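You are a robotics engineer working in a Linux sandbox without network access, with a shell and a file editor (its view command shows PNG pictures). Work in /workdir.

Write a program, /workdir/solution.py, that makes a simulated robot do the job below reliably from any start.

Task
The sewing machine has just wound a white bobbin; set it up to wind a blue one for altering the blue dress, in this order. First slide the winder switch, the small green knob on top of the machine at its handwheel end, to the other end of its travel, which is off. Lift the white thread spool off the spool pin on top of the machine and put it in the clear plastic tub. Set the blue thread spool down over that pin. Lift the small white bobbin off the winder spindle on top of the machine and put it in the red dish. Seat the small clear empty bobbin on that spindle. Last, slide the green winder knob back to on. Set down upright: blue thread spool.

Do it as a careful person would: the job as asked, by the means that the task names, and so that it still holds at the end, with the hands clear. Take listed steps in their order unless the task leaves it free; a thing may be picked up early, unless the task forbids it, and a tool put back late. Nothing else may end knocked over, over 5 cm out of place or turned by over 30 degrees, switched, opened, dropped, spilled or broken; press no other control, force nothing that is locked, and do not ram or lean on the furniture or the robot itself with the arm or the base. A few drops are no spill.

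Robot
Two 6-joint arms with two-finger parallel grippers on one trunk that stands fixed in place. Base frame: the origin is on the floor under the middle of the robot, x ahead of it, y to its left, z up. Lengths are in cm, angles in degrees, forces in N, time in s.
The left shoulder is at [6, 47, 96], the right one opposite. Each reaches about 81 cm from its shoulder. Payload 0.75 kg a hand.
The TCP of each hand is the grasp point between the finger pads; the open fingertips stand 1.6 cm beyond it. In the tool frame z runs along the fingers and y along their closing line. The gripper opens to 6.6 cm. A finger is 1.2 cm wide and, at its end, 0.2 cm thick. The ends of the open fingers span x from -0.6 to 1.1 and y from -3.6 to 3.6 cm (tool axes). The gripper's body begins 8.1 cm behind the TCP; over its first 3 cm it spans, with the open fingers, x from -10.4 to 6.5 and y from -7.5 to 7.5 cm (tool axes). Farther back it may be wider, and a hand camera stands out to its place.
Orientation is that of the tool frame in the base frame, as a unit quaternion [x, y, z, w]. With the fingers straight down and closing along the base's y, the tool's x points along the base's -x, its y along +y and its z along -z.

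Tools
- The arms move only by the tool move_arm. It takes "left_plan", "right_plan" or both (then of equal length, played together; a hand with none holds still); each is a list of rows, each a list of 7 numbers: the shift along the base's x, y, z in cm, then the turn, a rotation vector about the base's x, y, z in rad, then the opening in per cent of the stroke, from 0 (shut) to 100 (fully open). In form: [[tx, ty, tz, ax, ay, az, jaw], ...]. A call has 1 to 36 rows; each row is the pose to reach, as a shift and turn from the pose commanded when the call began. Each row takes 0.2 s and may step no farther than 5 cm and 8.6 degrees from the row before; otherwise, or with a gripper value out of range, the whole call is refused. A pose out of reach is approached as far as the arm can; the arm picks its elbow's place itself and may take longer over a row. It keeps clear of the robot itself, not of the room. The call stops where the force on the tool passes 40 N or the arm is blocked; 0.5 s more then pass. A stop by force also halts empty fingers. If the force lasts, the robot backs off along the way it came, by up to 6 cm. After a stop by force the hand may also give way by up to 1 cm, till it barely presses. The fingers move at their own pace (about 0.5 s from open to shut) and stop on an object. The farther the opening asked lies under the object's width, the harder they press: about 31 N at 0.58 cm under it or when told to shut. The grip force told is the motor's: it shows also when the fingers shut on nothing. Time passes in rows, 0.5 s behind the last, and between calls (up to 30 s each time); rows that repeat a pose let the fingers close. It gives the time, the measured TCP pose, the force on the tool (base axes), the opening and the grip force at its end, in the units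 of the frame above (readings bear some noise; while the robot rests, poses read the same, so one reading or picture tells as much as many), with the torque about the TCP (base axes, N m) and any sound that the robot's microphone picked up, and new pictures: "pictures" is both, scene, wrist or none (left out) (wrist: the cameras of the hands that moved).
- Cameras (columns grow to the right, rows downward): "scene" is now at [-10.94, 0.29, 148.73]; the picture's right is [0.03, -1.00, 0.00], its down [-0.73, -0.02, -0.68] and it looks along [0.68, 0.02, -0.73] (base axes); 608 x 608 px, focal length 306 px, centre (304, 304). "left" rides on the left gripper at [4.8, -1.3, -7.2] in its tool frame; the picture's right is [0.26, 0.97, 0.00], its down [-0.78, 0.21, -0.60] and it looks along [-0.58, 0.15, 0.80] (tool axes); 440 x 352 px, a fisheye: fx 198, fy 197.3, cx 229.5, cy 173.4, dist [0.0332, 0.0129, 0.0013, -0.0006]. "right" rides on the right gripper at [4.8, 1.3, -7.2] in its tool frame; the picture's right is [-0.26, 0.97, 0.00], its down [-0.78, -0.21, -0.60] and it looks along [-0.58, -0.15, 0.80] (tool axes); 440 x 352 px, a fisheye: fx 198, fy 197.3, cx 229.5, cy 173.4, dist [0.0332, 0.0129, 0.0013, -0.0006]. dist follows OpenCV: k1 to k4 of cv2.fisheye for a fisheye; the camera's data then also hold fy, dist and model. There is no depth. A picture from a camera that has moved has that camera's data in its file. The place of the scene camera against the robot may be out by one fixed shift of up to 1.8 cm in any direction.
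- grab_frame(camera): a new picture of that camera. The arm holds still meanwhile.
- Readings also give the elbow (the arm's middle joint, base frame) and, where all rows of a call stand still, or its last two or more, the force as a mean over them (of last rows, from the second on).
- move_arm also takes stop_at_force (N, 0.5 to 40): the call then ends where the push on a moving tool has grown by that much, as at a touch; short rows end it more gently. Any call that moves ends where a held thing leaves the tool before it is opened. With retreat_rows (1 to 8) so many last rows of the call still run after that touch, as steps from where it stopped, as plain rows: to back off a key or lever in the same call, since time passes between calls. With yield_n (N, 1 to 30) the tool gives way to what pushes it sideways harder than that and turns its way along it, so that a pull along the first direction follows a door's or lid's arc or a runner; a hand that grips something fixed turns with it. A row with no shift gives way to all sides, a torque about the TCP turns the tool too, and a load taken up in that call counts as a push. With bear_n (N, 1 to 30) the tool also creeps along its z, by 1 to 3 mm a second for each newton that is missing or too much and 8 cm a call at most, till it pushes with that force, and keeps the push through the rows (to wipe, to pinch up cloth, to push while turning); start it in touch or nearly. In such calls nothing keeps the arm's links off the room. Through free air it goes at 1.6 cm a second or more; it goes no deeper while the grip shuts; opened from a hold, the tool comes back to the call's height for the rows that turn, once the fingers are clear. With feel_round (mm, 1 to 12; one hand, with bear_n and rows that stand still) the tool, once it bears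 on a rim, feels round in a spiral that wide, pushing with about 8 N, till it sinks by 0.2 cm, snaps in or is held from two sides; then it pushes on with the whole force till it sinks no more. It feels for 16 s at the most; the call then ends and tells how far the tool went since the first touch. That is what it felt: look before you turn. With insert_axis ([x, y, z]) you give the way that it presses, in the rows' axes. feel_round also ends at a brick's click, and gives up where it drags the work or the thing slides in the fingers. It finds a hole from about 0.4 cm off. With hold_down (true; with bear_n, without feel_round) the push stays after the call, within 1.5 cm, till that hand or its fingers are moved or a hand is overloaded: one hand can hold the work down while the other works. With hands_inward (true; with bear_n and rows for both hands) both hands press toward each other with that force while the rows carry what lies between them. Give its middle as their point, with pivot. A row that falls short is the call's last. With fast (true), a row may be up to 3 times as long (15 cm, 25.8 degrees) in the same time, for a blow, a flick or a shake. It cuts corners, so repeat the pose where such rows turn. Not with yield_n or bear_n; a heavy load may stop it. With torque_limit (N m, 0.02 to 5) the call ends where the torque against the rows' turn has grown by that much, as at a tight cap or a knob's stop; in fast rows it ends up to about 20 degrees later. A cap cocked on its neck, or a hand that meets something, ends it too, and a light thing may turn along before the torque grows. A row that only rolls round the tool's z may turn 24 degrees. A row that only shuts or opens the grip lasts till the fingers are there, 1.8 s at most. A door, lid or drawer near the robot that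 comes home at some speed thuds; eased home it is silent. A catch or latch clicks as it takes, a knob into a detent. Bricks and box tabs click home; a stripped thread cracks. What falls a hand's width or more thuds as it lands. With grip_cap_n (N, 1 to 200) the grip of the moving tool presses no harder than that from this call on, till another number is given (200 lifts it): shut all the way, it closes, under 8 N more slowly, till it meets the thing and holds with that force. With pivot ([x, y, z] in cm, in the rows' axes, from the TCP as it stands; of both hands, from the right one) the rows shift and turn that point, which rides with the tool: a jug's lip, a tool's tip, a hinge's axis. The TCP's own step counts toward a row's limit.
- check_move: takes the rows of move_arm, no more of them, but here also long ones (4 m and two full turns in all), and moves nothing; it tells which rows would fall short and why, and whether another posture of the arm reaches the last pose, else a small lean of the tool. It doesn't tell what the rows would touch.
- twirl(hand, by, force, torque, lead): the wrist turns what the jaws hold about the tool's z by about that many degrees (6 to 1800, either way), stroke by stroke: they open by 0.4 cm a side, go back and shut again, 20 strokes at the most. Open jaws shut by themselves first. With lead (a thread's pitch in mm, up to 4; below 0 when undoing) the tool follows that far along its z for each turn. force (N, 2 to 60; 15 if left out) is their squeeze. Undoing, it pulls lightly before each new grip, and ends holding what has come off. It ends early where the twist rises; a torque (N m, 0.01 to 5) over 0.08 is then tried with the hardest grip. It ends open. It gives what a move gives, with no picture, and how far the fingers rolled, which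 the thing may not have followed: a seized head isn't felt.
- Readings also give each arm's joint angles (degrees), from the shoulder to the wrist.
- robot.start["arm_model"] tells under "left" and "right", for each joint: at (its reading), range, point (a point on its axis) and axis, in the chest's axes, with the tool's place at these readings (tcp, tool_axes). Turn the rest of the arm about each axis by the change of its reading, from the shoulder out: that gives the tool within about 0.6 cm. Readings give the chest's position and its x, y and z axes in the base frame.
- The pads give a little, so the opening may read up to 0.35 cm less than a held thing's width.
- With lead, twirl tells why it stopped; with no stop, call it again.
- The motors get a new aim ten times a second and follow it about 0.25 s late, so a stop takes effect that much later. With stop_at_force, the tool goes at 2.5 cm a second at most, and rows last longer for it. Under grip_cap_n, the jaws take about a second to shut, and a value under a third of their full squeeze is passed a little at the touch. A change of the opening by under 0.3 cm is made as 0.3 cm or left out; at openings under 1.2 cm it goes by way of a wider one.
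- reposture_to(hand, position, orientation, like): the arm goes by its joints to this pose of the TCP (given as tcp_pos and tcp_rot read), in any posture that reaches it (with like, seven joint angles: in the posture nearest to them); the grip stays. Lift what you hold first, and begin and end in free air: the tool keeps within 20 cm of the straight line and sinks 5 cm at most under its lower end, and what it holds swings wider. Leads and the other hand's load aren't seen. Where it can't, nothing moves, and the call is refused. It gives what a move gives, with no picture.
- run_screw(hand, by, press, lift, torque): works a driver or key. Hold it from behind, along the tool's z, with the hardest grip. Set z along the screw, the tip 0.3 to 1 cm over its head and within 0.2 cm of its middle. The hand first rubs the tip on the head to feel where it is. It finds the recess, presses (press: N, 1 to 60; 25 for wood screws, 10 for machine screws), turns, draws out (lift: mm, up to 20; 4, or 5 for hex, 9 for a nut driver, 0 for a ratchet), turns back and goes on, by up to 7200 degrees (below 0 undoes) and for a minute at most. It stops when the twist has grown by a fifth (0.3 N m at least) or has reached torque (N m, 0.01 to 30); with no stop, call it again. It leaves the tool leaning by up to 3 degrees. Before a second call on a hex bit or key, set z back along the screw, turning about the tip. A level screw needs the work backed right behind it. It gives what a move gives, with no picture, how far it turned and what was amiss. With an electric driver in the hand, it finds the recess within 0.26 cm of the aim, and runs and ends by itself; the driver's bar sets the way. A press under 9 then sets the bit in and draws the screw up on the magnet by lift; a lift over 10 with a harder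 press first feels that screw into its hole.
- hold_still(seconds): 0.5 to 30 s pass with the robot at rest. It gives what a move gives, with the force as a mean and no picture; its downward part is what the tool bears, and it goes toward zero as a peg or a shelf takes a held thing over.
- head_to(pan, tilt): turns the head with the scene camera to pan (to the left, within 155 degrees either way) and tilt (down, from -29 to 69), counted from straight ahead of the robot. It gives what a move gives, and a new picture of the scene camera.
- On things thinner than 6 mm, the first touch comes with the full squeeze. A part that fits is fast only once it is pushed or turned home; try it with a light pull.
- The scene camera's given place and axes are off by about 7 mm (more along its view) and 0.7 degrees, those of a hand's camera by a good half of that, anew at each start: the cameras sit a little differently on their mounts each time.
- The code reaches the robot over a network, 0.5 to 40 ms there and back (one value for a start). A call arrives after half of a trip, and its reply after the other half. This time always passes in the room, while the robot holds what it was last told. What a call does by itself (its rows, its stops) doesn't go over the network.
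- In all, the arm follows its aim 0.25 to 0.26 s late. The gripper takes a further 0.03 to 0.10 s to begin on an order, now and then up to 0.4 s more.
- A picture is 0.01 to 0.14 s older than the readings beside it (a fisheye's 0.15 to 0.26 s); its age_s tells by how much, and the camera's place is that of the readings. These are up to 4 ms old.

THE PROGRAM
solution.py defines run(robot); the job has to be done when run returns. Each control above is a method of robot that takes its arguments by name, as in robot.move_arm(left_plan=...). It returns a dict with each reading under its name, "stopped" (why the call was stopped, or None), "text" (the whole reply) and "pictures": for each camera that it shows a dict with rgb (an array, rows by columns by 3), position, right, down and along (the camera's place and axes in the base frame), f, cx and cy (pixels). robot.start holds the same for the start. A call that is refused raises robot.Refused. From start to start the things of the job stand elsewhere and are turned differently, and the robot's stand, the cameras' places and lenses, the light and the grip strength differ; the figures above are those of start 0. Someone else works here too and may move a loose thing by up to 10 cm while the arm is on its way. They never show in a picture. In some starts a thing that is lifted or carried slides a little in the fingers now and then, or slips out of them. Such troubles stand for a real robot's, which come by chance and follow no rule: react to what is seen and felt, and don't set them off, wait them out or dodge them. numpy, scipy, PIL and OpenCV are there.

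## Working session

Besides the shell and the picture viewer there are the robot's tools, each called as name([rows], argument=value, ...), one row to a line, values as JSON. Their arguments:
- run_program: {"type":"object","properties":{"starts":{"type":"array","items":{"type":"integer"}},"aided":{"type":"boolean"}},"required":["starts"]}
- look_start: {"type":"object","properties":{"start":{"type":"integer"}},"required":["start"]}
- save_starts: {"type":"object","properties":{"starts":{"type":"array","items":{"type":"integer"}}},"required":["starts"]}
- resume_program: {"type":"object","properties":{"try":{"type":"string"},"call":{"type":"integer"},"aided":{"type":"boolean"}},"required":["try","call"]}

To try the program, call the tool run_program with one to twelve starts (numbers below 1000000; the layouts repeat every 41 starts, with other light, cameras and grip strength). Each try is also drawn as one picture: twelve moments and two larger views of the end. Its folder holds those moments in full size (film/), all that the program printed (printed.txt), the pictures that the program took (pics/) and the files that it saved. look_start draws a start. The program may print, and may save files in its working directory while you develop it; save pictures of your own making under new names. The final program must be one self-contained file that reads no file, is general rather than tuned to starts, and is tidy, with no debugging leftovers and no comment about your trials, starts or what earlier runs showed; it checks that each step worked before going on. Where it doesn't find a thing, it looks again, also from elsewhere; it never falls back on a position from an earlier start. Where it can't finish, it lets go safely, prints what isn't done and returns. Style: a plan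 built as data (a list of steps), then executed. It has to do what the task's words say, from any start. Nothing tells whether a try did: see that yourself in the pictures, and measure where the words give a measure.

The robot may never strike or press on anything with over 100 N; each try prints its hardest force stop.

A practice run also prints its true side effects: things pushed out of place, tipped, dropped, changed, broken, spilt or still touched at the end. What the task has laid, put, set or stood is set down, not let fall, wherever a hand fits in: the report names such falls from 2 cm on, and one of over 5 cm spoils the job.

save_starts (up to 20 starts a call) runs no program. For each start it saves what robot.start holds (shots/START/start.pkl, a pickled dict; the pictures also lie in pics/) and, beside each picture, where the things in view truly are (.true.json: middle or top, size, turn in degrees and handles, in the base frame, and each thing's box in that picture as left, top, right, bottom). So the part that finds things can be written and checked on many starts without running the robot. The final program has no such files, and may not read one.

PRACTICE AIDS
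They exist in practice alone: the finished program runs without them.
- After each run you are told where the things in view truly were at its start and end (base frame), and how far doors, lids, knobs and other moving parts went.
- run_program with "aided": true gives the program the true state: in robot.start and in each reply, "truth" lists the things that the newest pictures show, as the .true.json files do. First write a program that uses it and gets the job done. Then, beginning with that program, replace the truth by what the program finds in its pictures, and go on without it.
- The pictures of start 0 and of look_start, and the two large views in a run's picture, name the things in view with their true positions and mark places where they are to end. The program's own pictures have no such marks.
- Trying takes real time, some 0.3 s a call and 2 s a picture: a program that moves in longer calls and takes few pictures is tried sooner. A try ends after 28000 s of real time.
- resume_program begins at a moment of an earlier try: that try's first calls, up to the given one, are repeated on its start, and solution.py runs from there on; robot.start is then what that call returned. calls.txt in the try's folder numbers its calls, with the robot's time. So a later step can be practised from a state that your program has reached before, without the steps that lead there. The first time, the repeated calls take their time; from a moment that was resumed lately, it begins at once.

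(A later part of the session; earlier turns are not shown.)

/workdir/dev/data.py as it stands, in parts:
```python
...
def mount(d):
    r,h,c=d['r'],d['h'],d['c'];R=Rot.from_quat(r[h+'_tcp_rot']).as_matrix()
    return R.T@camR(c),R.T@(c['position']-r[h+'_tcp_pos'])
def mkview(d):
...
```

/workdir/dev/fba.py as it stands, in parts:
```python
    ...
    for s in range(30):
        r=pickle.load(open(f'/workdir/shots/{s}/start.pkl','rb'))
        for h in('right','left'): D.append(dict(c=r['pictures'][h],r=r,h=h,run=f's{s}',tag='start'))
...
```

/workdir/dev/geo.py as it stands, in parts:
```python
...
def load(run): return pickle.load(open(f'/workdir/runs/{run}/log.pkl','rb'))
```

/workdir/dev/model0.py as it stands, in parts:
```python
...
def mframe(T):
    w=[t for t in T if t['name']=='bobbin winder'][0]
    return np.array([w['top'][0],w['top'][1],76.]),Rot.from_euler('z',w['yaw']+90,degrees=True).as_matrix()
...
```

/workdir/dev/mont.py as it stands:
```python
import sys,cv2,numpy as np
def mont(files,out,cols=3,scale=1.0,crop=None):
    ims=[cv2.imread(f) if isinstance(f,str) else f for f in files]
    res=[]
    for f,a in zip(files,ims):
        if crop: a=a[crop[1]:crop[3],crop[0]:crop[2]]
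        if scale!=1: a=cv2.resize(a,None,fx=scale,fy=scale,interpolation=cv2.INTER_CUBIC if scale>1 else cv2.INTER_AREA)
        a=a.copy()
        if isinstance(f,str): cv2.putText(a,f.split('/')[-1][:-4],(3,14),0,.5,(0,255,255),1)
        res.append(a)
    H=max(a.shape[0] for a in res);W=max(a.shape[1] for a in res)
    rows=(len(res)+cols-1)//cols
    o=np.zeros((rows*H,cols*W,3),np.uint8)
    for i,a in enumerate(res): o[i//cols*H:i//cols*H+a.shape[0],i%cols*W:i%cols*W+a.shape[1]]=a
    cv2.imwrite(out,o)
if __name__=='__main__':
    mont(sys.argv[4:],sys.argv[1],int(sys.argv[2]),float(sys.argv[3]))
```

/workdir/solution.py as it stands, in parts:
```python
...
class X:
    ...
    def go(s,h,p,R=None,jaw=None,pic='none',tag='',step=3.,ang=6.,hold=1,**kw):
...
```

View /tmp/m.png

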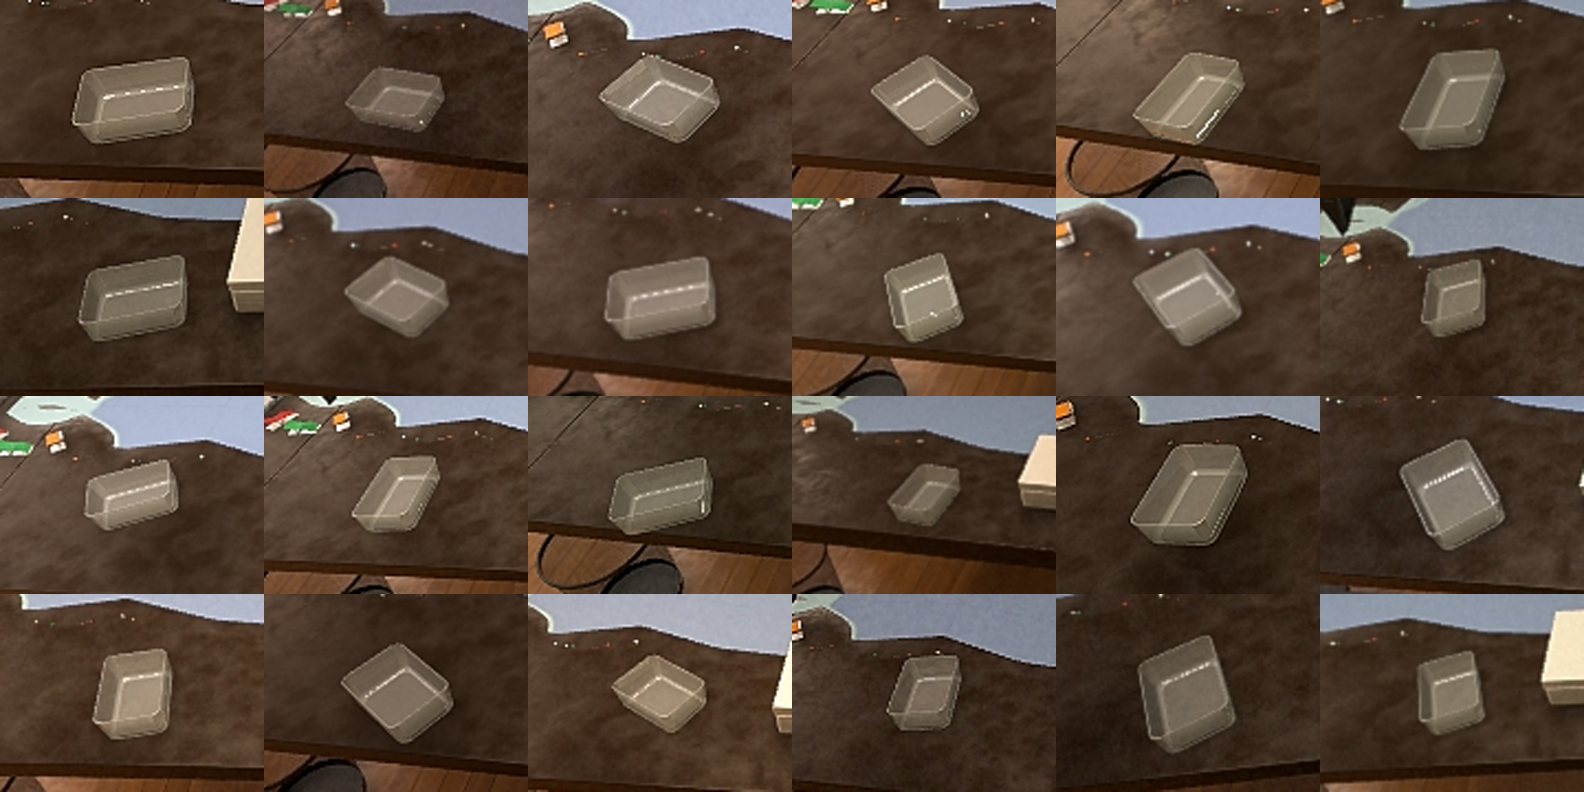

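```bash
mkdir -p /workdir/dev/src; cd /workdir/dev/src
cat > a_geometry.py <<'E'
"""Sets the sewing machine up to wind a blue bobbin.

Things are found by fitting their outlines to the pictures.  All places are kept in the
machine's frame: the origin is on the table under the winder spindle, x points to the
machine's back, y to its needle end and z up.  Lengths are in cm; poses are 4x4 matrices.
"""
from collections import namedtuple
from functools import lru_cache
from itertools import product

import cv2
import numpy as np
from numpy.linalg import inv, norm
from scipy.ndimage import gaussian_filter1d
from scipy.spatial import ConvexHull
from scipy.spatial.transform import Rotation

DEG = np.pi / 180
UP = np.array([0.0, 0.0, 1.0])


class Trouble(Exception):
    """A step did not work out; it may be tried again."""


# ---------------------------------------------------------------- geometry

def about_y(angle):
    c, s = np.cos(angle), np.sin(angle)
    return np.array([[c, 0, s], [0, 1, 0], [-s, 0, c]])


def about_z(angle):
    c, s = np.cos(angle), np.sin(angle)
    return np.array([[c, -s, 0], [s, c, 0], [0, 0, 1]])


def pose(place=(0, 0, 0), turn=np.eye(3)):
    out = np.eye(4)
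    out[:3, :3], out[:3, 3] = turn, place
    return out


def carried(frame, points):
    return np.asarray(points) @ frame[:3, :3].T + frame[:3, 3]


def rotvec(turn):
    return Rotation.from_matrix(turn[:3, :3]).as_rotvec()


def screw(twist):
    """The pose (or poses) that a twist of turn and shift leads to."""
    twist = np.asarray(twist, float)
    spin, shift = twist[..., :3], twist[..., 3:]
    angle = norm(spin, axis=-1, keepdims=True) + 1e-6
    side = np.cross(spin, shift)
    out = np.zeros(twist.shape[:-1] + (4, 4))
    out[..., :3, :3] = Rotation.from_rotvec(spin).as_matrix()
    out[..., :3, 3] = (shift + side * 2 * (np.sin(angle / 2) / angle) ** 2
                       + np.cross(spin, side) * (angle - np.sin(angle)) / angle ** 3)
    out[..., 3, 3] = 1
    return out


def unscrew(frame):
    spin, place = rotvec(frame), frame[:3, 3]
    side = np.cross(spin, place)
    return np.r_[spin, place - side / 2 + np.cross(spin, side) / (12 - spin @ spin / 5)]


def doubt(turn, shift):
    """Covariance of a twist from its spreads in degrees and cm, each one number or three."""
    return np.diag(np.r_[np.ones(3) * turn * DEG, np.ones(3) * shift] ** 2 + 1e-10)


def pointing(heading, tilt):
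    """Tool axes with the fingers tilted from straight down toward a heading (degrees)."""
    return about_z(heading * DEG) @ about_y((180 - tilt) * DEG)


def swing(start, end):
    """The smallest turn that takes one unit vector to another."""
    axis = np.cross(start, end)
    return Rotation.from_rotvec(axis * np.arctan2(norm(axis), start @ end) / (norm(axis) + 1e-12)).as_matrix()


E
cat > b_models.py <<'E'
# ---------------------------------------------------------------- shapes

class Part:
    """A convex piece of one colour.  The colour None marks a piece that only hides others."""

    def __init__(self, colour, points):
        self.colour, self.points = colour, np.asarray(points, float)
        hull = ConvexHull(self.points)
        planes = hull.equations
        face, corner = np.nonzero(hull.neighbors > np.arange(len(planes))[:, None])
        other = hull.neighbors[face, corner]
        sharp = (planes[face, :3] * planes[other, :3]).sum(1) < 1 - 1e-7
        face, corner, other = face[sharp], corner[sharp], other[sharp]
        self.ends = hull.simplices[face, (corner + 1) % 3], hull.simplices[face, (corner + 2) % 3]
        self.sides = planes[face], planes[other]
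        self.planes = planes[np.unique(planes.round(5), axis=0, return_index=True)[1]]
        self.middle = self.points.mean(0)
        self.size = norm(self.points - self.middle, axis=1).max()

    def depth(self, eye, rays):
        """How far each ray goes before it meets the piece."""
        out = np.full(len(rays), np.inf)
        away = self.middle - eye
        near = away @ away - (rays @ away) ** 2 < self.size ** 2
        slope = rays[near] @ self.planes[:, :3].T + 1e-12
        reach = -(self.planes @ np.r_[eye, 1]) / slope
        enter = np.where(slope < 0, reach, -np.inf).max(1)
        leave = np.where(slope > 0, reach, np.inf).min(1)
        out[near] = np.where((0 < enter) & (enter < leave), enter, np.inf)
        return out

    def outline(self, eye, spacing):
        """Points of the silhouette, `spacing` rad apart, and their outward normals."""
        rim = (self.sides[0] @ np.r_[eye, 1] > 0) != (self.sides[1] @ np.r_[eye, 1] > 0)
        if not rim.any():
            return np.zeros((0, 3)), np.zeros((0, 3))
        a, b = (self.points[end[rim]] - eye for end in self.ends)
        normal = np.cross(a, b)
        span = np.arctan2(norm(normal, axis=1), (a * b).sum(1)) + 1e-12
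        normal *= (-np.sign(normal @ (self.middle - eye)) / (norm(normal, axis=1) + 1e-12))[:, None]
        run = np.r_[0, np.cumsum(span)]
        count = max(int(run[-1] / spacing), 12)
        at = (np.arange(count) + 0.5) * run[-1] / count
        edge = np.searchsorted(run, at) - 1
        share = ((at - run[edge]) / span[edge])[:, None]
        weight_a = (1 - share) * norm(b[edge], axis=1, keepdims=True)
        weight_b = share * norm(a[edge], axis=1, keepdims=True)
        return eye + (a[edge] * weight_a + b[edge] * weight_b) / (weight_a + weight_b), normal[edge]


def block(x, y, z, rounding=0.02):
    arc = np.linspace(0, np.pi / 2, 5)
    corner = np.array([[np.cos(a) * np.cos(b), np.sin(a) * np.cos(b), np.sin(b)]
                       for a in arc for b in arc[:-1]] + [UP])
    limits = np.array([x, y, z], float)
    half = np.ptp(limits, axis=1) / 2
    rounding = np.minimum(rounding, half - 1e-3)
    signs = np.array(list(product((-1, 1), repeat=3)))
    return (limits.mean(1) + signs[:, None] * (half - rounding + rounding * corner)).reshape(-1, 3)


def drum(centre, axis, *rings, sides=32):
    """A body of revolution about one of the axes, from rings of (level, radius)."""
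    angle = np.arange(sides) * 2 * np.pi / sides
    points = np.vstack([np.c_[np.full(sides, level), radius * np.cos(angle), radius * np.sin(angle)]
                        for level, radius in rings])
    return np.roll(points, axis, axis=1) + centre


def rod(colour, radius, low, high, at=(0, 0)):
    return Part(colour, drum((*at[:2], 0), 2, (low, radius), (high, radius)))


MACHINE_TOP = 28.14
Peg = namedtuple('Peg', 'seat tip')
PIN = Peg(np.array([2.0, 8.5, 28.3]), 33.5)
SPINDLE = Peg(np.array([0.0, 0.0, 28.4]), 29.95)
SWITCH = {'on': np.array([0.0, -2.72, 28.18]), 'off': np.array([-1.4, -2.72, 28.18])}

MACHINE = [
    Part('cream', block((-7.89, 8.79), (-6.04, 36.19), (0, 5.5), 1.12)),
    Part('cream', block((-7.93, 8.57), (-6, 36), (5.3, 7.33))),
    Part('cream', block((-6.21, 7.05), (-6.04, 6.35), (5, 26.93), 1.39)),
    Part('cream', block((-4.97, 5.78), (-5.5, 26.48), (19.13, MACHINE_TOP), 1.71)),
    Part('green', block((-4.44, 5.3), (18.45, 26.62), (14.13, 22), 1.13)),
    Part('green', block((-4.5, 5.35), (25, 27.28), (13.93, 27.59), 1.42)),
    Part('green', block((-6.24, -6.2), (-4.76, 5.21), (8.9, 25.37), 0.05)),
    Part('green', block((-7.2, -5.12), (7.08, 9.68), (20.38, 21.18), 0.3)),
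    Part('green', drum((0.5, 0, 22.8), 1, (-8.41, 3.26), (-8.3, 3.5), (-8.06, 3.61),
                       (-7.81, 3.61), (-7.57, 3.5), (-7.46, 3.26))),
    Part('red', block((-3.92, -1.95), (-7.14, -6.12), (9.59, 10.97), 0.27)),
    *(Part('cream', drum((0, 0.2, z), 0, (-7.23, 2.04), (-6.5, 2.04))) for z in (14.5, 22.1)),
    *(Part(None, drum((0, 0.2, z), 0, (-8.2, 1.8), (-7.2, 1.8))) for z in (14.5, 22.1)),
    rod('red', 1.87, 28.12, 28.23, PIN.seat),
    rod('metal', 0.25, 28.23, PIN.tip, PIN.seat),
    rod(None, 1.1, MACHINE_TOP, 28.4, SPINDLE.seat),
    rod('metal', 0.24, 28.4, SPINDLE.tip, SPINDLE.seat),
]
KNOB = [Part('green', block((-0.8, 0.8), (-0.59, 0.59), (0, 1.35), 0.23))]
TUB = [Part('pale', np.vstack([block((-6.5, 6.5), (-4.5, 4.5), (4.9, 5), 0.8),
                               block((-5.9, 5.9), (-3.9, 3.9), (0, 0.1), 0.8)]))]
DISH = [Part('red', drum((0, 0, 0), 2, (0, 3.4), (2.6, 4), (3, 4)) * (1.25, 1, 1))]


def spool(thread):
    return [rod('pale', 1.44, 0, 0.3), rod(thread, 1.36, 0.3, 3.9), rod('pale', 1.44, 3.9, 4.2),
            rod('dark', 0.37, 4.2, 4.205)]


def bobbin():
    return [rod('pale', 1.025, 0, 1.2), rod('dark', 0.3, 1.2, 1.205)]


FINGER = np.array([(0.71, 0.02, 1.68), (-0.26, 0.02, 1.67), (0.71, 0.25, 1.68), (-0.26, 0.25, 1.67),
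                   (1.72, 0.58, -3.7), (1.72, 2.45, -3.4), (-2.73, 0.69, -5.21), (-2.73, 2.5, -5.21),
                   (1.5, 0.75, -5.5), (1.5, 2.5, -5.5)])
KNUCKLE = drum((1.63, 0, -4.9), 1, (0.75, 0.98), (2.67, 0.98), sides=16)
FINGER_ROOT = np.array(list(product((-1.99, 1.77), (0.78, 2.73), (-5.4, -7.5))))


@lru_cache(maxsize=None)
def fingers(width):
    """Both fingers in the tool frame at an opening."""
    return [Part('dark', (points + (0, width / 2, 0)) * (1, side, 1))
            for side in (-1, 1) for points in (FINGER, KNUCKLE, FINGER_ROOT)]


E
cat > c_vision.py <<'E'
# ---------------------------------------------------------------- pictures

# How a colour stands out from its neighbours in (brightness, greenness, blueness); the first that applies counts.
CUES = {'blue': (0, 0, 1), 'green': (0, 1, 0), 'red': (0, -0.7, 0), 'dark': (-1, 0, 0),
        'metal': (-1.3, 0, 0), 'cream': (1, 0, 0)}

Outline = namedtuple('Outline', 'points normals cues owners')
Fit = namedtuple('Fit', 'pose cov share count')


def cue(inside, outside):
    """The change to expect across a border; zero stands for any change at all."""
    for colour, mix in CUES.items():
        if colour in (inside, outside):
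            return np.array(mix) * (1 if colour == inside else -1)
    return np.zeros(3)


def contrast(change, cues):
    return np.where(cues.any(-1), (change * cues).sum(-1), norm(change, axis=-1))


def sample(image, pixels):
    pixels = pixels.astype(np.float32)
    return cv2.remap(image, pixels[..., 0], pixels[..., 1], cv2.INTER_LINEAR, borderMode=cv2.BORDER_REPLICATE)


class View:
    """One picture.  Poses given to it and by it are in the camera's frame."""

    def __init__(self, picture):
        self.lens = picture
        self.camera = pose(picture['position'], np.c_[picture['right'], picture['down'], picture['along']])
        self.fisheye = picture.get('model') == 'fisheye'
        self.pixel = 1 / picture['f']
        self.rgb = picture['rgb'].astype(np.float32)
        red, green, blue = np.moveaxis(np.log(cv2.GaussianBlur(self.rgb, (0, 0), 0.7) + 12), 2, 0)
        self.tones = np.dstack([red + green / 1.5, (green - red) / 0.22, (blue - red) / 0.4])
        self.blurred = {}
        self.clear = np.zeros(red.shape, np.uint8)
        self.clear[2:-2, 2:-2] = 1
        if self.fisheye:
            rows, columns = np.indices(red.shape)
            self.clear[np.hypot(columns - picture['cx'], rows - picture['cy']) > 222] = 0
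            self.clear[318:] = 0

    def project(self, points):
        lens, x, y, z = self.lens, points[..., 0], points[..., 1], points[..., 2]
        if self.fisheye:
            off = np.hypot(x, y) + 1e-9
            angle = np.arctan2(off, z)
            scale = angle * np.polyval(np.r_[lens['dist'][::-1], 1], angle * angle) / off
        else:
            scale = 1 / np.maximum(z, 1e-3)
        return np.stack([lens['cx'] + lens['f'] * scale * x,
                         lens['cy'] + lens.get('fy', lens['f']) * scale * y], -1)

    def shows(self, pixels):
        index = np.clip(pixels + 0.5, 0, np.array(self.clear.shape[::-1]) - 1).astype(int)
        return self.clear[index[..., 1], index[..., 0]] > 0

    def cover(self, parts, frame, margin):
        """Leaves out the pixels of these parts, and `margin` more around them."""
        mask = np.zeros_like(self.clear)
        for part in parts:
            points, _ = part.outline(inv(frame)[:3, 3], 3 * self.pixel)
            if len(points):
                pixels = np.clip(self.project(carried(frame, points)), -2000, 2000)
                pixels = pixels[np.argsort(np.arctan2(*(pixels - pixels.mean(0)).T))]
                cv2.fillPoly(mask, [pixels.round().astype(np.int32)], 1)
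        disc = cv2.getStructuringElement(cv2.MORPH_ELLIPSE, (2 * margin + 1,) * 2)
        self.clear = self.clear & (1 - cv2.dilate(mask, disc))

    def outline(self, parts, frame, backdrop, spacing, others=()):
        """The borders between colours that these parts show; `others` are (parts, frame) that may hide them."""
        eye = inv(frame)[:3, 3]
        drawn = [(*part.outline(eye, spacing * self.pixel * (0.5 if part.size < 2.7 else 1)), index)
                 for index, part in enumerate(parts) if part.colour]
        points, normals = (np.vstack([piece[k] for piece in drawn]) for k in (0, 1))
        owners = np.concatenate([np.full(len(piece[0]), piece[2]) for piece in drawn])
        sight = (points - eye) / norm(points - eye, axis=1, keepdims=True)

        def met(offset):
            rays = sight + normals * offset * self.pixel
            rays /= norm(rays, axis=1, keepdims=True)
            depths = [part.depth(eye, rays) for part in parts]
            for hiding, where in others:
                into = inv(where) @ frame
                depths += [part.depth(carried(into, eye), rays @ into[:3, :3].T) for part in hiding]
            return np.where(np.isinf(np.min(depths, 0)), -1, np.argmin(depths, 0))

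        colours = np.array([part.colour or '' for part in parts]
                           + [''] * sum(len(hiding) for hiding, _ in others) + [backdrop])
        own = colours[owners]
        inside, beside, beyond = colours[met(-1.2)], colours[met(0.1)], colours[met(1.5)]
        keep = (met(-0.1) == owners) & (inside == own) & (beside == beyond) & (beside != own) & (beside != '')
        cues = np.array([cue(a, b) for a, b in zip(own[keep], beside[keep])]).reshape(-1, 3)
        return Outline(points[keep], normals[keep], cues, owners[keep])

    def trace(self, outline, frame):
        """The outline's pixels, and the picture's unit vectors across it."""
        points, normals = carried(frame, outline.points), outline.normals @ frame[:3, :3].T
        pixels = self.project(points)
        along = self.project(points + 1e-3 * np.cross(normals, points)) - pixels
        across = along[:, ::-1] * (-1, 1) / norm(along, axis=1, keepdims=True)
        outward = self.project(points + 1e-2 * normals) - pixels
        return pixels, across * np.sign((across * outward).sum(1))[:, None]

    def slopes(self, outline, frame, pixels, across):
        """How far each point moves across the outline for each part of a twist."""
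        moved = [self.project(carried(frame @ screw(1e-4 * unit), outline.points)) for unit in np.eye(6)]
        return ((np.array(moved) - pixels) * across).sum(2).T / 1e-4

    def marks(self, outline, frames, across, blur):
        """For each pose and point, how well the picture bears the outline out (NaN where it can't be seen)."""
        if blur not in self.blurred:
            self.blurred[blur] = cv2.GaussianBlur(self.tones, (0, 0), 0.5 * blur)
        pixels = self.project(outline.points @ np.swapaxes(frames[:, :3, :3], 1, 2) + frames[:, None, :3, 3])
        inner, outer = pixels - across * blur, pixels + across * blur
        change = sample(self.blurred[blur], inner) - sample(self.blurred[blur], outer)
        seen = self.shows(inner) & self.shows(outer)
        return np.where(seen, np.clip(contrast(change, outline.cues), -0.5, 1), np.nan)

    def edges(self, pixels, across, cues, reach):
        """For each point, the offset of the best edge within reach and its strength (0 for none)."""
        steps = np.arange(-reach - 3, reach + 3.1, 0.5)
        line = pixels[:, None] + across[:, None] * steps[:, None]
        along = (across[:, ::-1] * (-1, 1))[:, None]
        tones, rgb = (sum(sample(image, line + k * along) for k in (-1, 0, 1)) / 3 for image in (self.tones, self.rgb))
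        at = np.arange(6, len(steps) - 6)
        step = contrast(tones[:, at - 3] - tones[:, at + 3], cues[:, None])
        hue = rgb[:, at + 4] - rgb[:, at - 4]
        hue /= norm(hue, axis=2, keepdims=True) + 1e-6
        gradient = gaussian_filter1d(rgb, 1.2, axis=1, order=1)
        before, here, after = ((gradient[:, at + k] * hue).sum(2) for k in (-1, 0, 1))
        seen = self.shows(line)
        peak = (here >= before) & (here > after) & (here > 0) & (step > 0.2) & seen[:, at - 4] & seen[:, at + 4]
        strength = np.where(peak, np.minimum(step, 1), 0)
        best = (strength * np.exp(-(steps[at] / reach) ** 2)).argmax(1)
        pick = np.arange(len(pixels)), best
        nudge = 0.25 * (before - after)[pick] / np.minimum((before - 2 * here + after)[pick], -1e-6)
        return steps[at][best] + np.clip(nudge, -0.3, 0.3), strength[pick]

    def seek(self, outline, frame, cov):
        """The twist, within the doubt `cov`, that lays the outline best on the picture; coarse to fine."""
        pixels, across = self.trace(outline, frame)
        root = np.linalg.cholesky(cov)
        seen = self.shows(pixels)
        if seen.sum() < 5:
            return np.zeros(6)
        spread = np.sqrt(((self.slopes(outline, frame, pixels, across)[seen] @ root) ** 2).sum(1).mean())
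        dice, kept, scale = np.random.default_rng(0), np.zeros((1, 6)), 1.3
        while spread * scale > 1.5:
            count = int(np.clip(150 * spread * scale, 500, 4000))
            tries = np.vstack([kept, kept[np.arange(count) % len(kept)] + scale * dice.normal(size=(count, 6))])
            blur = int(np.clip(spread * scale / 3, 2, 6))
            marks = self.marks(outline, frame @ screw(tries @ root.T), across, blur)
            score = np.nan_to_num(marks, nan=0.15).mean(1) - 0.002 * (tries ** 2).sum(1)
            kept, scale = tries[np.argsort(-score)[:10]], scale * 0.45
        return root @ kept[0]

    def fit(self, parts, guess, cov, backdrop='any', others=()):
        """The pose near `guess` at which the parts' outline lies on the picture's edges."""
        frame = guess @ screw(self.seek(self.outline(parts, guess, backdrop, 6, others), guess, cov))
        stiffness = inv(cov)
        for reach in (5, 3, 2, 2):
            outline = self.outline(parts, frame, backdrop, 3, others)
            pixels, across = self.trace(outline, frame)
            seen = self.shows(pixels - 2 * across) & self.shows(pixels + 2 * across)
            if seen.sum() < 8:
                return Fit(guess, cov, 0.0, 0)
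            slopes = self.slopes(outline, frame, pixels, across)[seen]
            offset, strength = self.edges(pixels[seen], across[seen], outline.cues[seen], reach)
            strayed, twist = unscrew(inv(guess) @ frame), np.zeros(6)
            for width in np.maximum(reach * 0.6 ** np.arange(1, 8), 0.6):
                weight = strength / (1 + ((offset - slopes @ twist) / width) ** 2) ** 2
                known = stiffness + slopes.T @ (slopes * weight[:, None])
                twist = np.linalg.solve(known, slopes.T @ (weight * offset) - stiffness @ strayed)
            frame = guess @ screw(strayed + twist)
        agreed = (np.abs(offset - slopes @ twist) < 1.2) & (strength > 0)
        return Fit(frame, inv(known), agreed.mean(), len(agreed))

    def scan(self, parts, ground, area, yaws, step, blur, rest=np.eye(4), backdrop='dark'):
        """The likeliest poses on the plane z = 0 of `ground`, within an area of (x limits, y limits)."""
        cell = np.arange(-7.5, 8) * step
        shifts = np.array([pose((x, y, 0)) for x, y in product(cell, cell)])
        found = []
        for x, y in product(*(np.arange(low + 8 * step, high + 8 * step, 16 * step) for low, high in area)):
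            if not self.shows(self.project(carried(ground, shifts[::17, :3, 3] + (x, y, 0)))).any():
                continue
            for yaw in yaws:
                spot = pose((x, y, 0), about_z(yaw * DEG)) @ rest
                outline = self.outline(parts, ground @ spot, backdrop, 3 * blur)
                if len(outline.points) < 8:
                    continue
                marks = self.marks(outline, ground @ shifts @ spot, self.trace(outline, ground @ spot)[1], blur)
                marks = np.nan_to_num(marks, nan=0.1)
                weight = 1 / np.sqrt(np.bincount(outline.owners))[outline.owners]
                score = marks @ weight / weight.sum()
                found.append((score.max(), shifts[score.argmax()] @ spot))
        return sorted(found, key=lambda entry: -entry[0])


E
cat > /workdir/dev/lib.py <<'E'
import glob,sys,types
def source(): return ''.join(open(f).read() for f in sorted(glob.glob('/workdir/dev/src/*.py')))
exec(compile(source(),'/tmp/sol_src.py','exec')); open('/tmp/sol_src.py','w').write(source())
import pickle,json,time
from mont import mont
np.set_printoptions(suppress=True,linewidth=200,precision=2)
def shot(s): return pickle.load(open(f'/workdir/shots/{s}/start.pkl','rb'))
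def truth(s):
    T=[]
    for c in('scene','right','left'): T+=json.load(open(f'/workdir/shots/{s}/pics/000_{c}.true.json'))['things']
    return T
def mpose(T):
    w=[t for t in T if t['name']=='bobbin winder'][0]
    return pose([w['top'][0],w['top'][1],76.],about_z((w['yaw']+90)*DEG))
def overlay(v,parts,frame,backdrop='any',others=(),sc=2,im=None):
    if im is None:
        im=v.lens['rgb'][:,:,::-1].copy(); m=v.clear==0; im[m]=im[m]*.75+np.array([30,0,0])
        im=cv2.resize(im,None,fx=sc,fy=sc,interpolation=cv2.INTER_CUBIC)
    o=v.outline(parts,frame,backdrop,3,others)
    if len(o.points):
        u,n=v.trace(o,frame); k=v.shows(u)
        if k.any():
            off,q=v.edges(u[k],n[k],o.cues[k],2)
            for p,a,b in zip(u[k],off,q):
                cv2.circle(im,tuple(int(x) for x in (p+.5)*sc),1,(0,255,0) if b>0 and abs(a)<1.2 else (0,0,255) if b>0 else (255,0,255),-1)
    return im
E
cat > /tmp/a.py <<'E'
import sys; sys.path.insert(0,'/workdir/dev')
from lib import *
for s in range(30):
    r=shot(s); v=View(r['pictures']['scene']); T=truth(s); M=mpose(T); t0=time.time()
    g=inv(v.camera)@pose((0,0,76))
    c=v.scan(MACHINE,g,((20,80),(-100,50)),range(-70,71,10),1.8,5,backdrop='any')
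    t1=time.time()
    fits=[v.fit(MACHINE,g@p,doubt((.7,.7,5),(1.5,1.5,1))) for _,p in c[:3]]
    f=max(fits,key=lambda f:f.share)
    E=inv(M)@v.camera@f.pose
    t2=time.time()
    tub=[t for t in T if t['name']=='notions tub'][0]; tp=inv(M)@pose((*tub['centre'][:2],76),about_z(tub['yaw']*DEG))
    c2=v.scan(TUB,f.pose,((-20,20),(38,90)),range(0,180,15),.8,2)
    fs=[v.fit(TUB,f.pose@p,doubt((0,0,8),(.7,.7,.05)),'dark') for _,p in c2[:3]]
    ft=max(fs,key=lambda f:f.share); Et=inv(f.pose)@ft.pose
    print(s,r['chest position'][2],np.array([a for a,_ in c[:3]]),np.array([x.share for x in fits]),E[:3,3],rotvec(E)/DEG,'| tub',np.array([a for a,_ in c2[:3]]),round(ft.share,2),(Et[:3,3]-tp[:3,3])[:2],round((rotvec(Et@inv(tp))[2]/DEG+90)%180-90,1),'%.1f %.1f %.1f'%(t1-t0,t2-t1,time.time()-t2))
E
python /tmp/a.py
```

```text
0 95.98 [0.47 0.41 0.37] [0.81 0.81 0.81] [0.21 1.13 0.68] [1.03 0.07 0.27] | tub [0.91 0.62 0.53] 1.0 [-0.11  0.03] 0.6 4.4 0.7 0.6
1 95.99 [0.44 0.39 0.3 ] [0.84 0.83 0.84] [-0.33 -0.5   1.48] [ 0.13  0.13 -0.11] | tub [0.71 0.63 0.59] 1.0 [-0.07 -0.1 ] 0.5 4.0 0.4 0.5
2 96.02 [0.47 0.45 0.33] [0.82 0.81 0.82] [-0.27  0.93  1.68] [-0.21  0.3   0.4 ] | tub [0.75 0.72 0.58] 1.0 [-0.16 -0.12] 0.3 4.5 0.6 0.6
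3 96.01 [0.47 0.42 0.41] [0.82 0.82 0.82] [-2.3   0.87 -0.95] [0.56 0.79 0.28] | tub [0.82 0.61 0.54] 1.0 [-0.04 -0.01] 0.2 4.4 0.6 0.5
4 96.01 [0.45 0.39 0.33] [0.8 0.8 0.8] [-1.83  0.19  0.76] [ 0.3   0.31 -0.85] | tub [0.73 0.59 0.55] 1.0 [-0.12 -0.08] 0.1 4.2 0.5 0.5
5 96.01 [0.48 0.32 0.26] [0.82 0.82 0.82] [1.26 0.43 1.79] [ 0.19 -0.37  0.45] | tub [0.73 0.67 0.54] 1.0 [-0.09 -0.04] -0.2 4.3 0.6 0.6
6 95.98 [0.43 0.36 0.31] [0.79 0.79 0.8 ] [ 0.54 -0.55  0.88] [-0.29  0.13  0.34] | tub [0.74 0.63 0.55] 1.0 [-0.02 -0.11] 0.1 4.1 0.5 0.5
7 95.99 [0.46 0.35 0.31] [0.83 0.83 0.16] [-1.05 -0.95  2.42] [-0.03 -0.14  0.34] | tub [0.78 0.7  0.54] 1.0 [-0.03 -0.15] -0.3 4.1 0.5 0.5
8 96.0 [0.42 0.38 0.28] [0.82 0.82 0.15] [-0.2  -0.17  1.81] [-0.31  0.04  0.02] | tub [0.75 0.74 0.62] 0.98 [-0.11 -0.15] 1.0 4.2 0.6 0.5
9 96.0 [0.42 0.36 0.27] [0.81 0.82 0.08] [0.74 0.57 1.22] [ 0.48 -0.16 -0.38] | tub [0.77 0.68 0.59] 1.0 [-0.24 -0.05] 1.0 4.0 0.4 0.5
10 96.0 [0.43 0.37 0.29] [0.81 0.8  0.8 ] [2.8  0.71 1.34] [ 0.19 -0.39  0.14] | tub [0.76 0.6  0.58] 1.0 [-0.16 -0.15] 0.1 4.2 0.5 0.5
11 95.99 [0.43 0.32 0.3 ] [0.81 0.81 0.08] [ 0.07 -1.2   1.68] [ 0.11 -0.32 -0.29] | tub [0.76 0.72 0.66] 1.0 [-0.12 -0.11] 1.4 3.9 0.4 0.5
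12 96.0 [0.42 0.4  0.27] [0.81 0.81 0.2 ] [1.53 0.59 1.13] [ 0.2   0.17 -0.31] | tub [0.8  0.66 0.63] 1.0 [-0.13 -0.07] 0.6 4.0 0.4 0.5
13 95.98 [0.45 0.3  0.29] [0.81 0.2  0.82] [0.13 0.2  0.94] [-0.03  0.09  0.26] | tub [0.76 0.72 0.61] 1.0 [-0.09 -0.11] 0.0 4.0 0.4 0.5
14 95.99 [0.45 0.41 0.33] [0.83 0.84 0.83] [ 0.38 -0.82  1.29] [ 0.11  0.04 -0.1 ] | tub [0.81 0.72 0.58] 1.0 [-0.11 -0.12] 0.0 4.0 0.4 0.5
15 95.98 [0.37 0.36 0.35] [0.17 0.78 0.31] [-0.    0.67  2.63] [ 0.69 -0.13 -0.42] | tub [0.78 0.74 0.63] 1.0 [-0.19  0.11] 0.9 3.8 0.3 0.5
16 95.98 [0.48 0.42 0.3 ] [0.79 0.79 0.79] [ 0.06 -0.13  2.88] [-0.54  0.08  0.45] | tub [0.88 0.64 0.61] 1.0 [-0.07 -0.08] -0.5 4.3 0.6 0.6
17 95.99 [0.44 0.44 0.39] [0.82 0.82 0.82] [-0.62  1.52  1.9 ] [ 0.11 -0.    0.47] | tub [0.86 0.69 0.62] 1.0 [-0.01 -0.06] -0.8 4.2 0.6 0.6
18 96.0 [0.38 0.38 0.26] [0.79 0.79 0.79] [ 0.78 -0.05  1.26] [ 0.18 -0.41 -0.22] | tub [0.8  0.76 0.6 ] 1.0 [-0.15 -0.06] 0.6 4.1 0.5 0.5
19 96.0 [0.54 0.41 0.3 ] [0.82 0.82 0.83] [ 1.15 -0.24  0.99] [-0.04 -0.08 -0.33] | tub [0.93 0.61 0.59] 1.0 [-0.15 -0.03] 0.1 4.2 0.5 0.5
20 96.0 [0.44 0.39 0.28] [0.83 0.83 0.82] [ 1.1  -0.66  1.32] [ 0.22 -0.23 -0.4 ] | tub [0.84 0.7  0.59] 1.0 [-0.17  0.  ] -0.1 4.1 0.4 0.5
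21 95.99 [0.42 0.39 0.34] [0.85 0.85 0.85] [1.   1.62 0.6 ] [ 0.51 -0.31  0.26] | tub [0.78 0.78 0.63] 1.0 [-0.03  0.03] 0.2 4.1 0.5 0.5
22 96.02 [0.44 0.43 0.34] [0.83 0.83 0.83] [0.44 2.76 1.01] [0.47 0.23 0.61] | tub [0.79 0.58 0.54] 0.97 [-0.04 -0.04] -0.2 4.1 0.5 0.5
23 96.0 [0.43 0.36 0.33] [0.79 0.8  0.79] [1.71 1.19 1.14] [ 0.17 -0.18  0.3 ] | tub [0.78 0.64 0.6 ] 1.0 [ 0.02 -0.01] 0.1 4.0 0.4 0.5
24 96.0 [0.46 0.39 0.29] [0.81 0.81 0.82] [0.18 0.97 1.93] [ 0.52 -0.24  0.07] | tub [0.85 0.67 0.6 ] 1.0 [-0.18 -0.02] -0.3 4.0 0.4 0.5
25 96.0 [0.25 0.24 0.24] [0.51 0.12 0.51] [0.2  1.6  1.05] [0.26 0.08 0.86] | tub [0.89 0.79 0.6 ] 1.0 [-0.1  -0.09] 0.1 2.5 0.4 0.5
26 96.01 [0.48 0.44 0.31] [0.81 0.8  0.81] [ 1.91 -0.91  1.87] [ 0.2  -0.35 -0.44] | tub [0.82 0.61 0.59] 1.0 [-0.15 -0.09] 0.3 4.0 0.4 0.5
27 96.0 [0.45 0.37 0.34] [0.81 0.81 0.81] [0.57 1.27 0.02] [ 0.25  0.56 -0.02] | tub [0.79 0.64 0.52] 1.0 [-0.07 -0.04] -0.0 4.2 0.6 0.6
28 96.01 [0.43 0.33 0.29] [0.8  0.81 0.2 ] [ 1.07 -0.37  2.1 ] [ 0.04 -0.37 -0.26] | tub [0.77 0.76 0.67] 1.0 [-0.07 -0.06] 0.7 4.0 0.4 0.5
29 96.0 [0.48 0.35 0.28] [0.79 0.79 0.15] [1.02 0.53 2.16] [ 0.01 -0.37 -0.36] | tub [0.77 0.62 0.57] 1.0 [-0.12 -0.02] -0.2 4.1 0.5 0.5
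```

```bash
cd /workdir/dev/src
python - <<'E'
import re
s=open('a_geometry.py').read()
s=s.replace('''def doubt(turn, shift):
    """Covariance of a twist from its spreads in degrees and cm, each one number or three."""
    return np.diag(np.r_[np.ones(3) * turn * DEG, np.ones(3) * shift] ** 2 + 1e-10)
''','''def doubt(turn, shift, about=(0, 0, 0)):
    """Covariance of a twist from its spreads in degrees and cm, each one number or three."""
    lever = np.eye(6)
    lever[3:, :3] = np.cross(np.eye(3), about)
    return lever @ np.diag(np.r_[np.ones(3) * turn * DEG, np.ones(3) * shift] ** 2 + 1e-10) @ lever.T


def raised(frame, height):
    return pose(UP * height) @ frame


def backed(tool, distance):
    """A tool pose drawn back along the fingers and a little upward."""
    return pose(distance * (0.3 * UP - 0.85 * tool[:3, 2])) @ tool
''')
open('a_geometry.py','w').write(s)
E
cat > d_arm.py <<'E'
# ---------------------------------------------------------------- arms

UPPER_ARM, FOREARM, HAND, STROKE = np.array([5.955, 0, 30]), 30.0, 19.974, 6.6
SHOULDERS = {'left': (6, 47, 96), 'right': (6, -47, 96)}
EASY_JOINTS = np.array([(-150, 150), (-85, 68), (27, 165), (-165, 165), (12, 122), (-168, 168)]) * DEG
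LINK_WEIGHTS = np.array([7.8, 7.8, 8.8])


def chain(joints):
    """From the shoulder: the tool pose, the elbow, the wrist, and gravity's torque on each joint (N m)."""
    waist = about_z(joints[0])
    upper = waist @ about_y(joints[1])
    fore = upper @ about_y(joints[2])
    rolled = fore @ about_z(joints[3])
    tool = rolled @ about_y(joints[4]) @ about_z(joints[5])
    elbow = upper @ UPPER_ARM
    wrist = elbow + FOREARM * fore[:, 2]
    centres = np.array([elbow / 2, (elbow + wrist) / 2, wrist + tool @ (-1.5, 0, 8)])
    axes = np.array([UP, waist[:, 1], waist[:, 1], fore[:, 2], rolled[:, 1], tool[:, 2]])
    shoulder, forearm, hand = (LINK_WEIGHTS[k:] @ (centres[k:] - joint) for k, joint in enumerate((0, elbow, wrist)))
    moments = np.array([shoulder, shoulder, forearm, hand, hand, hand]) / 100
    torques = axes[:, 1] * moments[:, 0] - axes[:, 0] * moments[:, 1]
    return pose(wrist + HAND * tool[:, 2], tool), elbow, wrist, torques


def unchain(tool):
    """The joint angles for a tool pose seen from the shoulder; out of reach, those of the stretched arm."""
    wrist = tool[:3, 3] - HAND * tool[:3, 2]
    upper, crook = norm(UPPER_ARM), np.arctan2(UPPER_ARM[0], UPPER_ARM[2])
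    bend = np.arccos(np.clip((wrist @ wrist - upper ** 2 - FOREARM ** 2) / (2 * upper * FOREARM), -1, 1))
    waist = np.arctan2(wrist[1], wrist[0])
    shoulder = (np.arctan2(norm(wrist[:2]), wrist[2]) - crook
                - np.arctan2(FOREARM * np.sin(bend), upper + FOREARM * np.cos(bend)))
    rest = (about_z(waist) @ about_y(shoulder + bend + crook)).T @ tool[:3, :3]
    return np.array([waist, shoulder, bend + crook, np.arctan2(rest[1, 2], rest[0, 2]),
                     np.arccos(np.clip(rest[2, 2], -1, 1)), np.arctan2(rest[2, 1], -rest[2, 0])])


@lru_cache(maxsize=None)
def hand_points(width):
    """Points on the hand's surface in the tool frame."""
    tips = FINGER[[0, 1, 2, 3, 2, 3]]
    roots = FINGER[[4, 6, 5, 7, 9, 7]]
    finger = np.vstack([tips + (roots - tips) * share for share in np.linspace(0, 1, 7)] + [KNUCKLE[::3]])
    body = [*product((-3.2, 0, 3.2), np.linspace(-7.5, 7.5, 9), (-7.3, -11.5)),
            *product((4.2, 6.5), (-2.4, 0, 2.4), (-6.6, -8.8, -11)),
            *product((-10.6, -8, -5.5), (-2.4, 0, 2.4), (-8.1, -13))]
    return np.vstack([(finger + (0, width / 2, 0)) * (1, side, 1) for side in (-1, 1)] + [body])


class Lag:
    """Learns how far each joint comes to rest from its command, by its load and the way it last moved."""

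    def __init__(self):
        self.gains = DEG * np.array([(0, 0, -0.15, 0), (0, 0.1, -0.5, -0.08), (0, 0.18, -0.3, -0.05),
                                     (0, -1.7, -0.2, 0), (0, -0.9, -0.23, 0), (0, 0, -0.2, 0)])
        spreads = DEG * np.array([(0.1, 0, 0.1, 0), (0.3, 0.05, 0.25, 0.04), (0.3, 0.07, 0.15, 0.03),
                                  (0.3, 0.7, 0.1, 0.1), (0.3, 0.5, 0.1, 0.1), (0.3, 0.5, 0.1, 0)])
        self.cov = np.array([np.diag(spread ** 2) for spread in spreads])

    @staticmethod
    def terms(joints, ways):
        torques = chain(joints)[3]
        return np.c_[np.ones(6), torques, ways, ways * np.abs(torques)]

    def expected(self, joints, ways):
        return (self.gains * self.terms(joints, ways)).sum(1)

    def learn(self, joints, ways, lags, travel):
        for k, terms in enumerate(self.terms(joints, ways)):
            self.cov[k] += np.diag([1, 0, 0.5, 0]) * DEG ** 2 * (0.0015 + 0.02 * min(norm(travel), 1))
            if abs(travel[k]) > 0.03 * DEG:
                gain = self.cov[k] @ terms / (terms @ self.cov[k] @ terms + (0.05 * DEG) ** 2)
                self.gains[k] += gain * (lags[k] - self.gains[k] @ terms)
                self.cov[k] -= np.outer(gain, terms @ self.cov[k])


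class Dropped(Trouble):
    """A held thing has left the fingers."""


class Arm:
    """One arm.  It learns from its camera where its hand truly is, and moves that hand in the machine's frame."""

    # The state: joint offsets, joint give per N m, the machine's x, y, z and yaw, and a leftover twist of the tool.
    OFFSETS, GIVE, STAND, LEFTOVER = slice(0, 6), slice(6, 12), slice(12, 16), slice(16, 22)

    def __init__(self, room, side):
        self.room, self.side = room, side
        self.shoulder = pose(SHOULDERS[side])
        self.state = np.r_[np.zeros(12), room.stand, np.zeros(6)]
        self.cov = np.diag(np.r_[DEG * np.array([0.8, 0.8, 0.8, 3.5, 2, 2, 0, 0.08, 0.12, 0.5, 0.5, 0]),
                                 1.5, 1.5, 0.7, 0.8 * DEG, np.zeros(6)] ** 2)
        self.drift = doubt(0.2, 0.08)
        self.cov[self.LEFTOVER, self.LEFTOVER] = self.drift
        self.lag, self.ways = Lag(), np.ones(6)
        self.load = self.mount = self.view = None
        self.read(room.robot.start)
        self.command, self.opening, self.home = self.reading, STROKE, self.joints
        self.last_look = self.joints

    # -- where the hand is

    def read(self, reply):
        self.reading = pose(reply[self.side + '_tcp_pos'], Rotation.from_quat(reply[self.side + '_tcp_rot']).as_matrix())
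        self.joints = unchain(inv(self.shoulder) @ self.reading)
        self.width = reply[self.side + '_width']

    def base(self, state):
        """The shoulder's pose in the machine's frame."""
        return inv(pose(state[self.STAND][:3], about_z(state[self.STAND][3]))) @ self.shoulder

    def tool_at(self, joints, state):
        true_joints = joints + state[self.OFFSETS] + state[self.GIVE] * chain(joints)[3]
        return self.base(state) @ chain(true_joints)[0] @ screw(state[self.LEFTOVER])

    @property
    def tool(self):
        return self.tool_at(self.joints, self.state)

    def joints_for(self, tool):
        joints = unchain(inv(self.base(self.state)) @ tool @ screw(-self.state[self.LEFTOVER]))
        joints -= self.state[self.OFFSETS]
        return joints - self.state[self.GIVE] * chain(joints)[3]

    def ground(self, state):
        """The machine's pose in the camera's frame."""
        return inv(self.tool_at(self.joints, state) @ self.mount)

    def look(self):
        """Takes a picture, and brings the hand's place and that of its load up to date."""
        picture = self.room.robot.grab_frame(camera=self.side)['pictures'][self.side]
        view = self.view = View(picture)
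        if self.mount is None:
            self.find_mount(view)
        view.cover(fingers(round(self.width, 1)), inv(self.mount), 4)
        if self.load:
            self.find_load(view)
        return self.find_self(view)

    def find_mount(self, view):
        fit = view.fit(fingers(round(self.width, 2)), inv(view.camera) @ self.reading, doubt(0.4, 0.4))
        if fit.share < 0.6:
            raise Trouble(f'the {self.side} camera does not show its fingers clearly')
        self.mount = inv(fit.pose)

    def find_load(self, view):
        thing, guess = self.load, inv(self.mount) @ self.load.pose
        grip = carried(inv(thing.pose), thing.kind.pad)
        fits = []
        for turn, shift in ((3, 0.15), (10, 0.5), (25, 0.9)):
            fits.append(view.fit(thing.parts, guess, doubt((1, turn, 0), (shift, 0.05, shift), grip)))
            if fits[-1].share > 0.75:
                break
        fit = max(fits, key=lambda fit: fit.share - 0.08 * norm(unscrew(inv(guess) @ fit.pose)))
        if fit.share > 0.45:
            thing.pose = self.mount @ fit.pose

    def find_self(self, view):
        kept = np.exp(-norm(self.joints - self.last_look) / 0.8)
        self.last_look = self.joints
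        fade = np.ones(len(self.state))
        fade[self.LEFTOVER] = kept
        self.state, self.cov = self.state * fade, self.cov * np.outer(fade, fade)
        self.cov[self.LEFTOVER, self.LEFTOVER] += self.drift * (1.05 - kept ** 2)
        guess = self.ground(self.state)
        slopes = np.array([unscrew(inv(guess) @ self.ground(self.state + 1e-4 * unit)) / 1e-4
                           for unit in np.eye(len(self.state))]).T
        prior = slopes @ self.cov @ slopes.T
        others = [(thing.parts, inv(self.mount) @ thing.pose if thing is self.load else guess @ thing.pose)
                  for thing in self.room.things.values() if thing is self.load or thing.on_machine]
        fit = view.fit(self.room.landmarks(), guess, prior, others=others)
        if fit.count < 40 or fit.share < 0.5:
            return False
        gain = self.cov @ slopes.T @ inv(prior)
        for _ in range(3):
            self.state = self.state + gain @ unscrew(inv(self.ground(self.state)) @ fit.pose)
        self.cov = self.cov + gain @ (fit.cov - prior) @ gain.T
        return True

    # -- what it can do

    def room_for(self, joints, width, boxes):
        """The least gap between the arm, with its load, and the boxes."""
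        base = self.base(self.state)
        tool, elbow, wrist, _ = chain(joints + self.state[self.OFFSETS])
        points = hand_points(round(width, 1))
        low = points[:, 2] > -0.7
        if self.load:
            held = carried(self.load.pose, self.load.hull)
            points, low = np.vstack([points, held]), np.r_[low, np.ones(len(held), bool)]
        links = np.vstack([np.linspace(elbow, wrist, 7), np.linspace(wrist, carried(tool, (0, 0, -13)), 3)])
        gaps = boxes.gaps(carried(base, np.vstack([carried(tool, points), links])))
        gaps[-len(links):] -= 4
        gaps[np.ix_(np.nonzero(low)[0], boxes.bearing)] += 1.5
        return gaps.min()

    def ease(self, tools, width, boxes):
        """How well the arm can take all these poses: 1 is with ease, below 0 not at all."""
        postures = np.array([self.joints_for(tool) for tool in tools])
        ease = np.minimum(postures - EASY_JOINTS[:, 0], EASY_JOINTS[:, 1] - postures).min() / (14 * DEG)
        if ease < 0 or np.abs(np.diff(postures, axis=0)).max(initial=0) > 60 * DEG:
            return min(ease, -0.01)
        return min(ease, 1, *((self.room_for(joints, width, boxes) - 0.3) / 1.2 for joints in postures))

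    def route(self, goal, boxes):
        """Postures that lead to the goal, clear of the boxes."""
        width = max(self.width, self.opening)
        ends = [self.room_for(joints, width, boxes) for joints in (self.joints, goal)]

        def cost(stops):
            legs = [np.linspace(a, b, 3 + int(np.abs(b - a).max() / (4 * DEG))) for a, b in zip(stops, stops[1:])]
            path = np.vstack(legs)
            places = np.array([chain(joints)[0][:3, 3] for joints in path])
            wanted = np.minimum(3.5, np.minimum(ends[0] - 0.2 + 0.25 * norm(places - places[0], axis=1),
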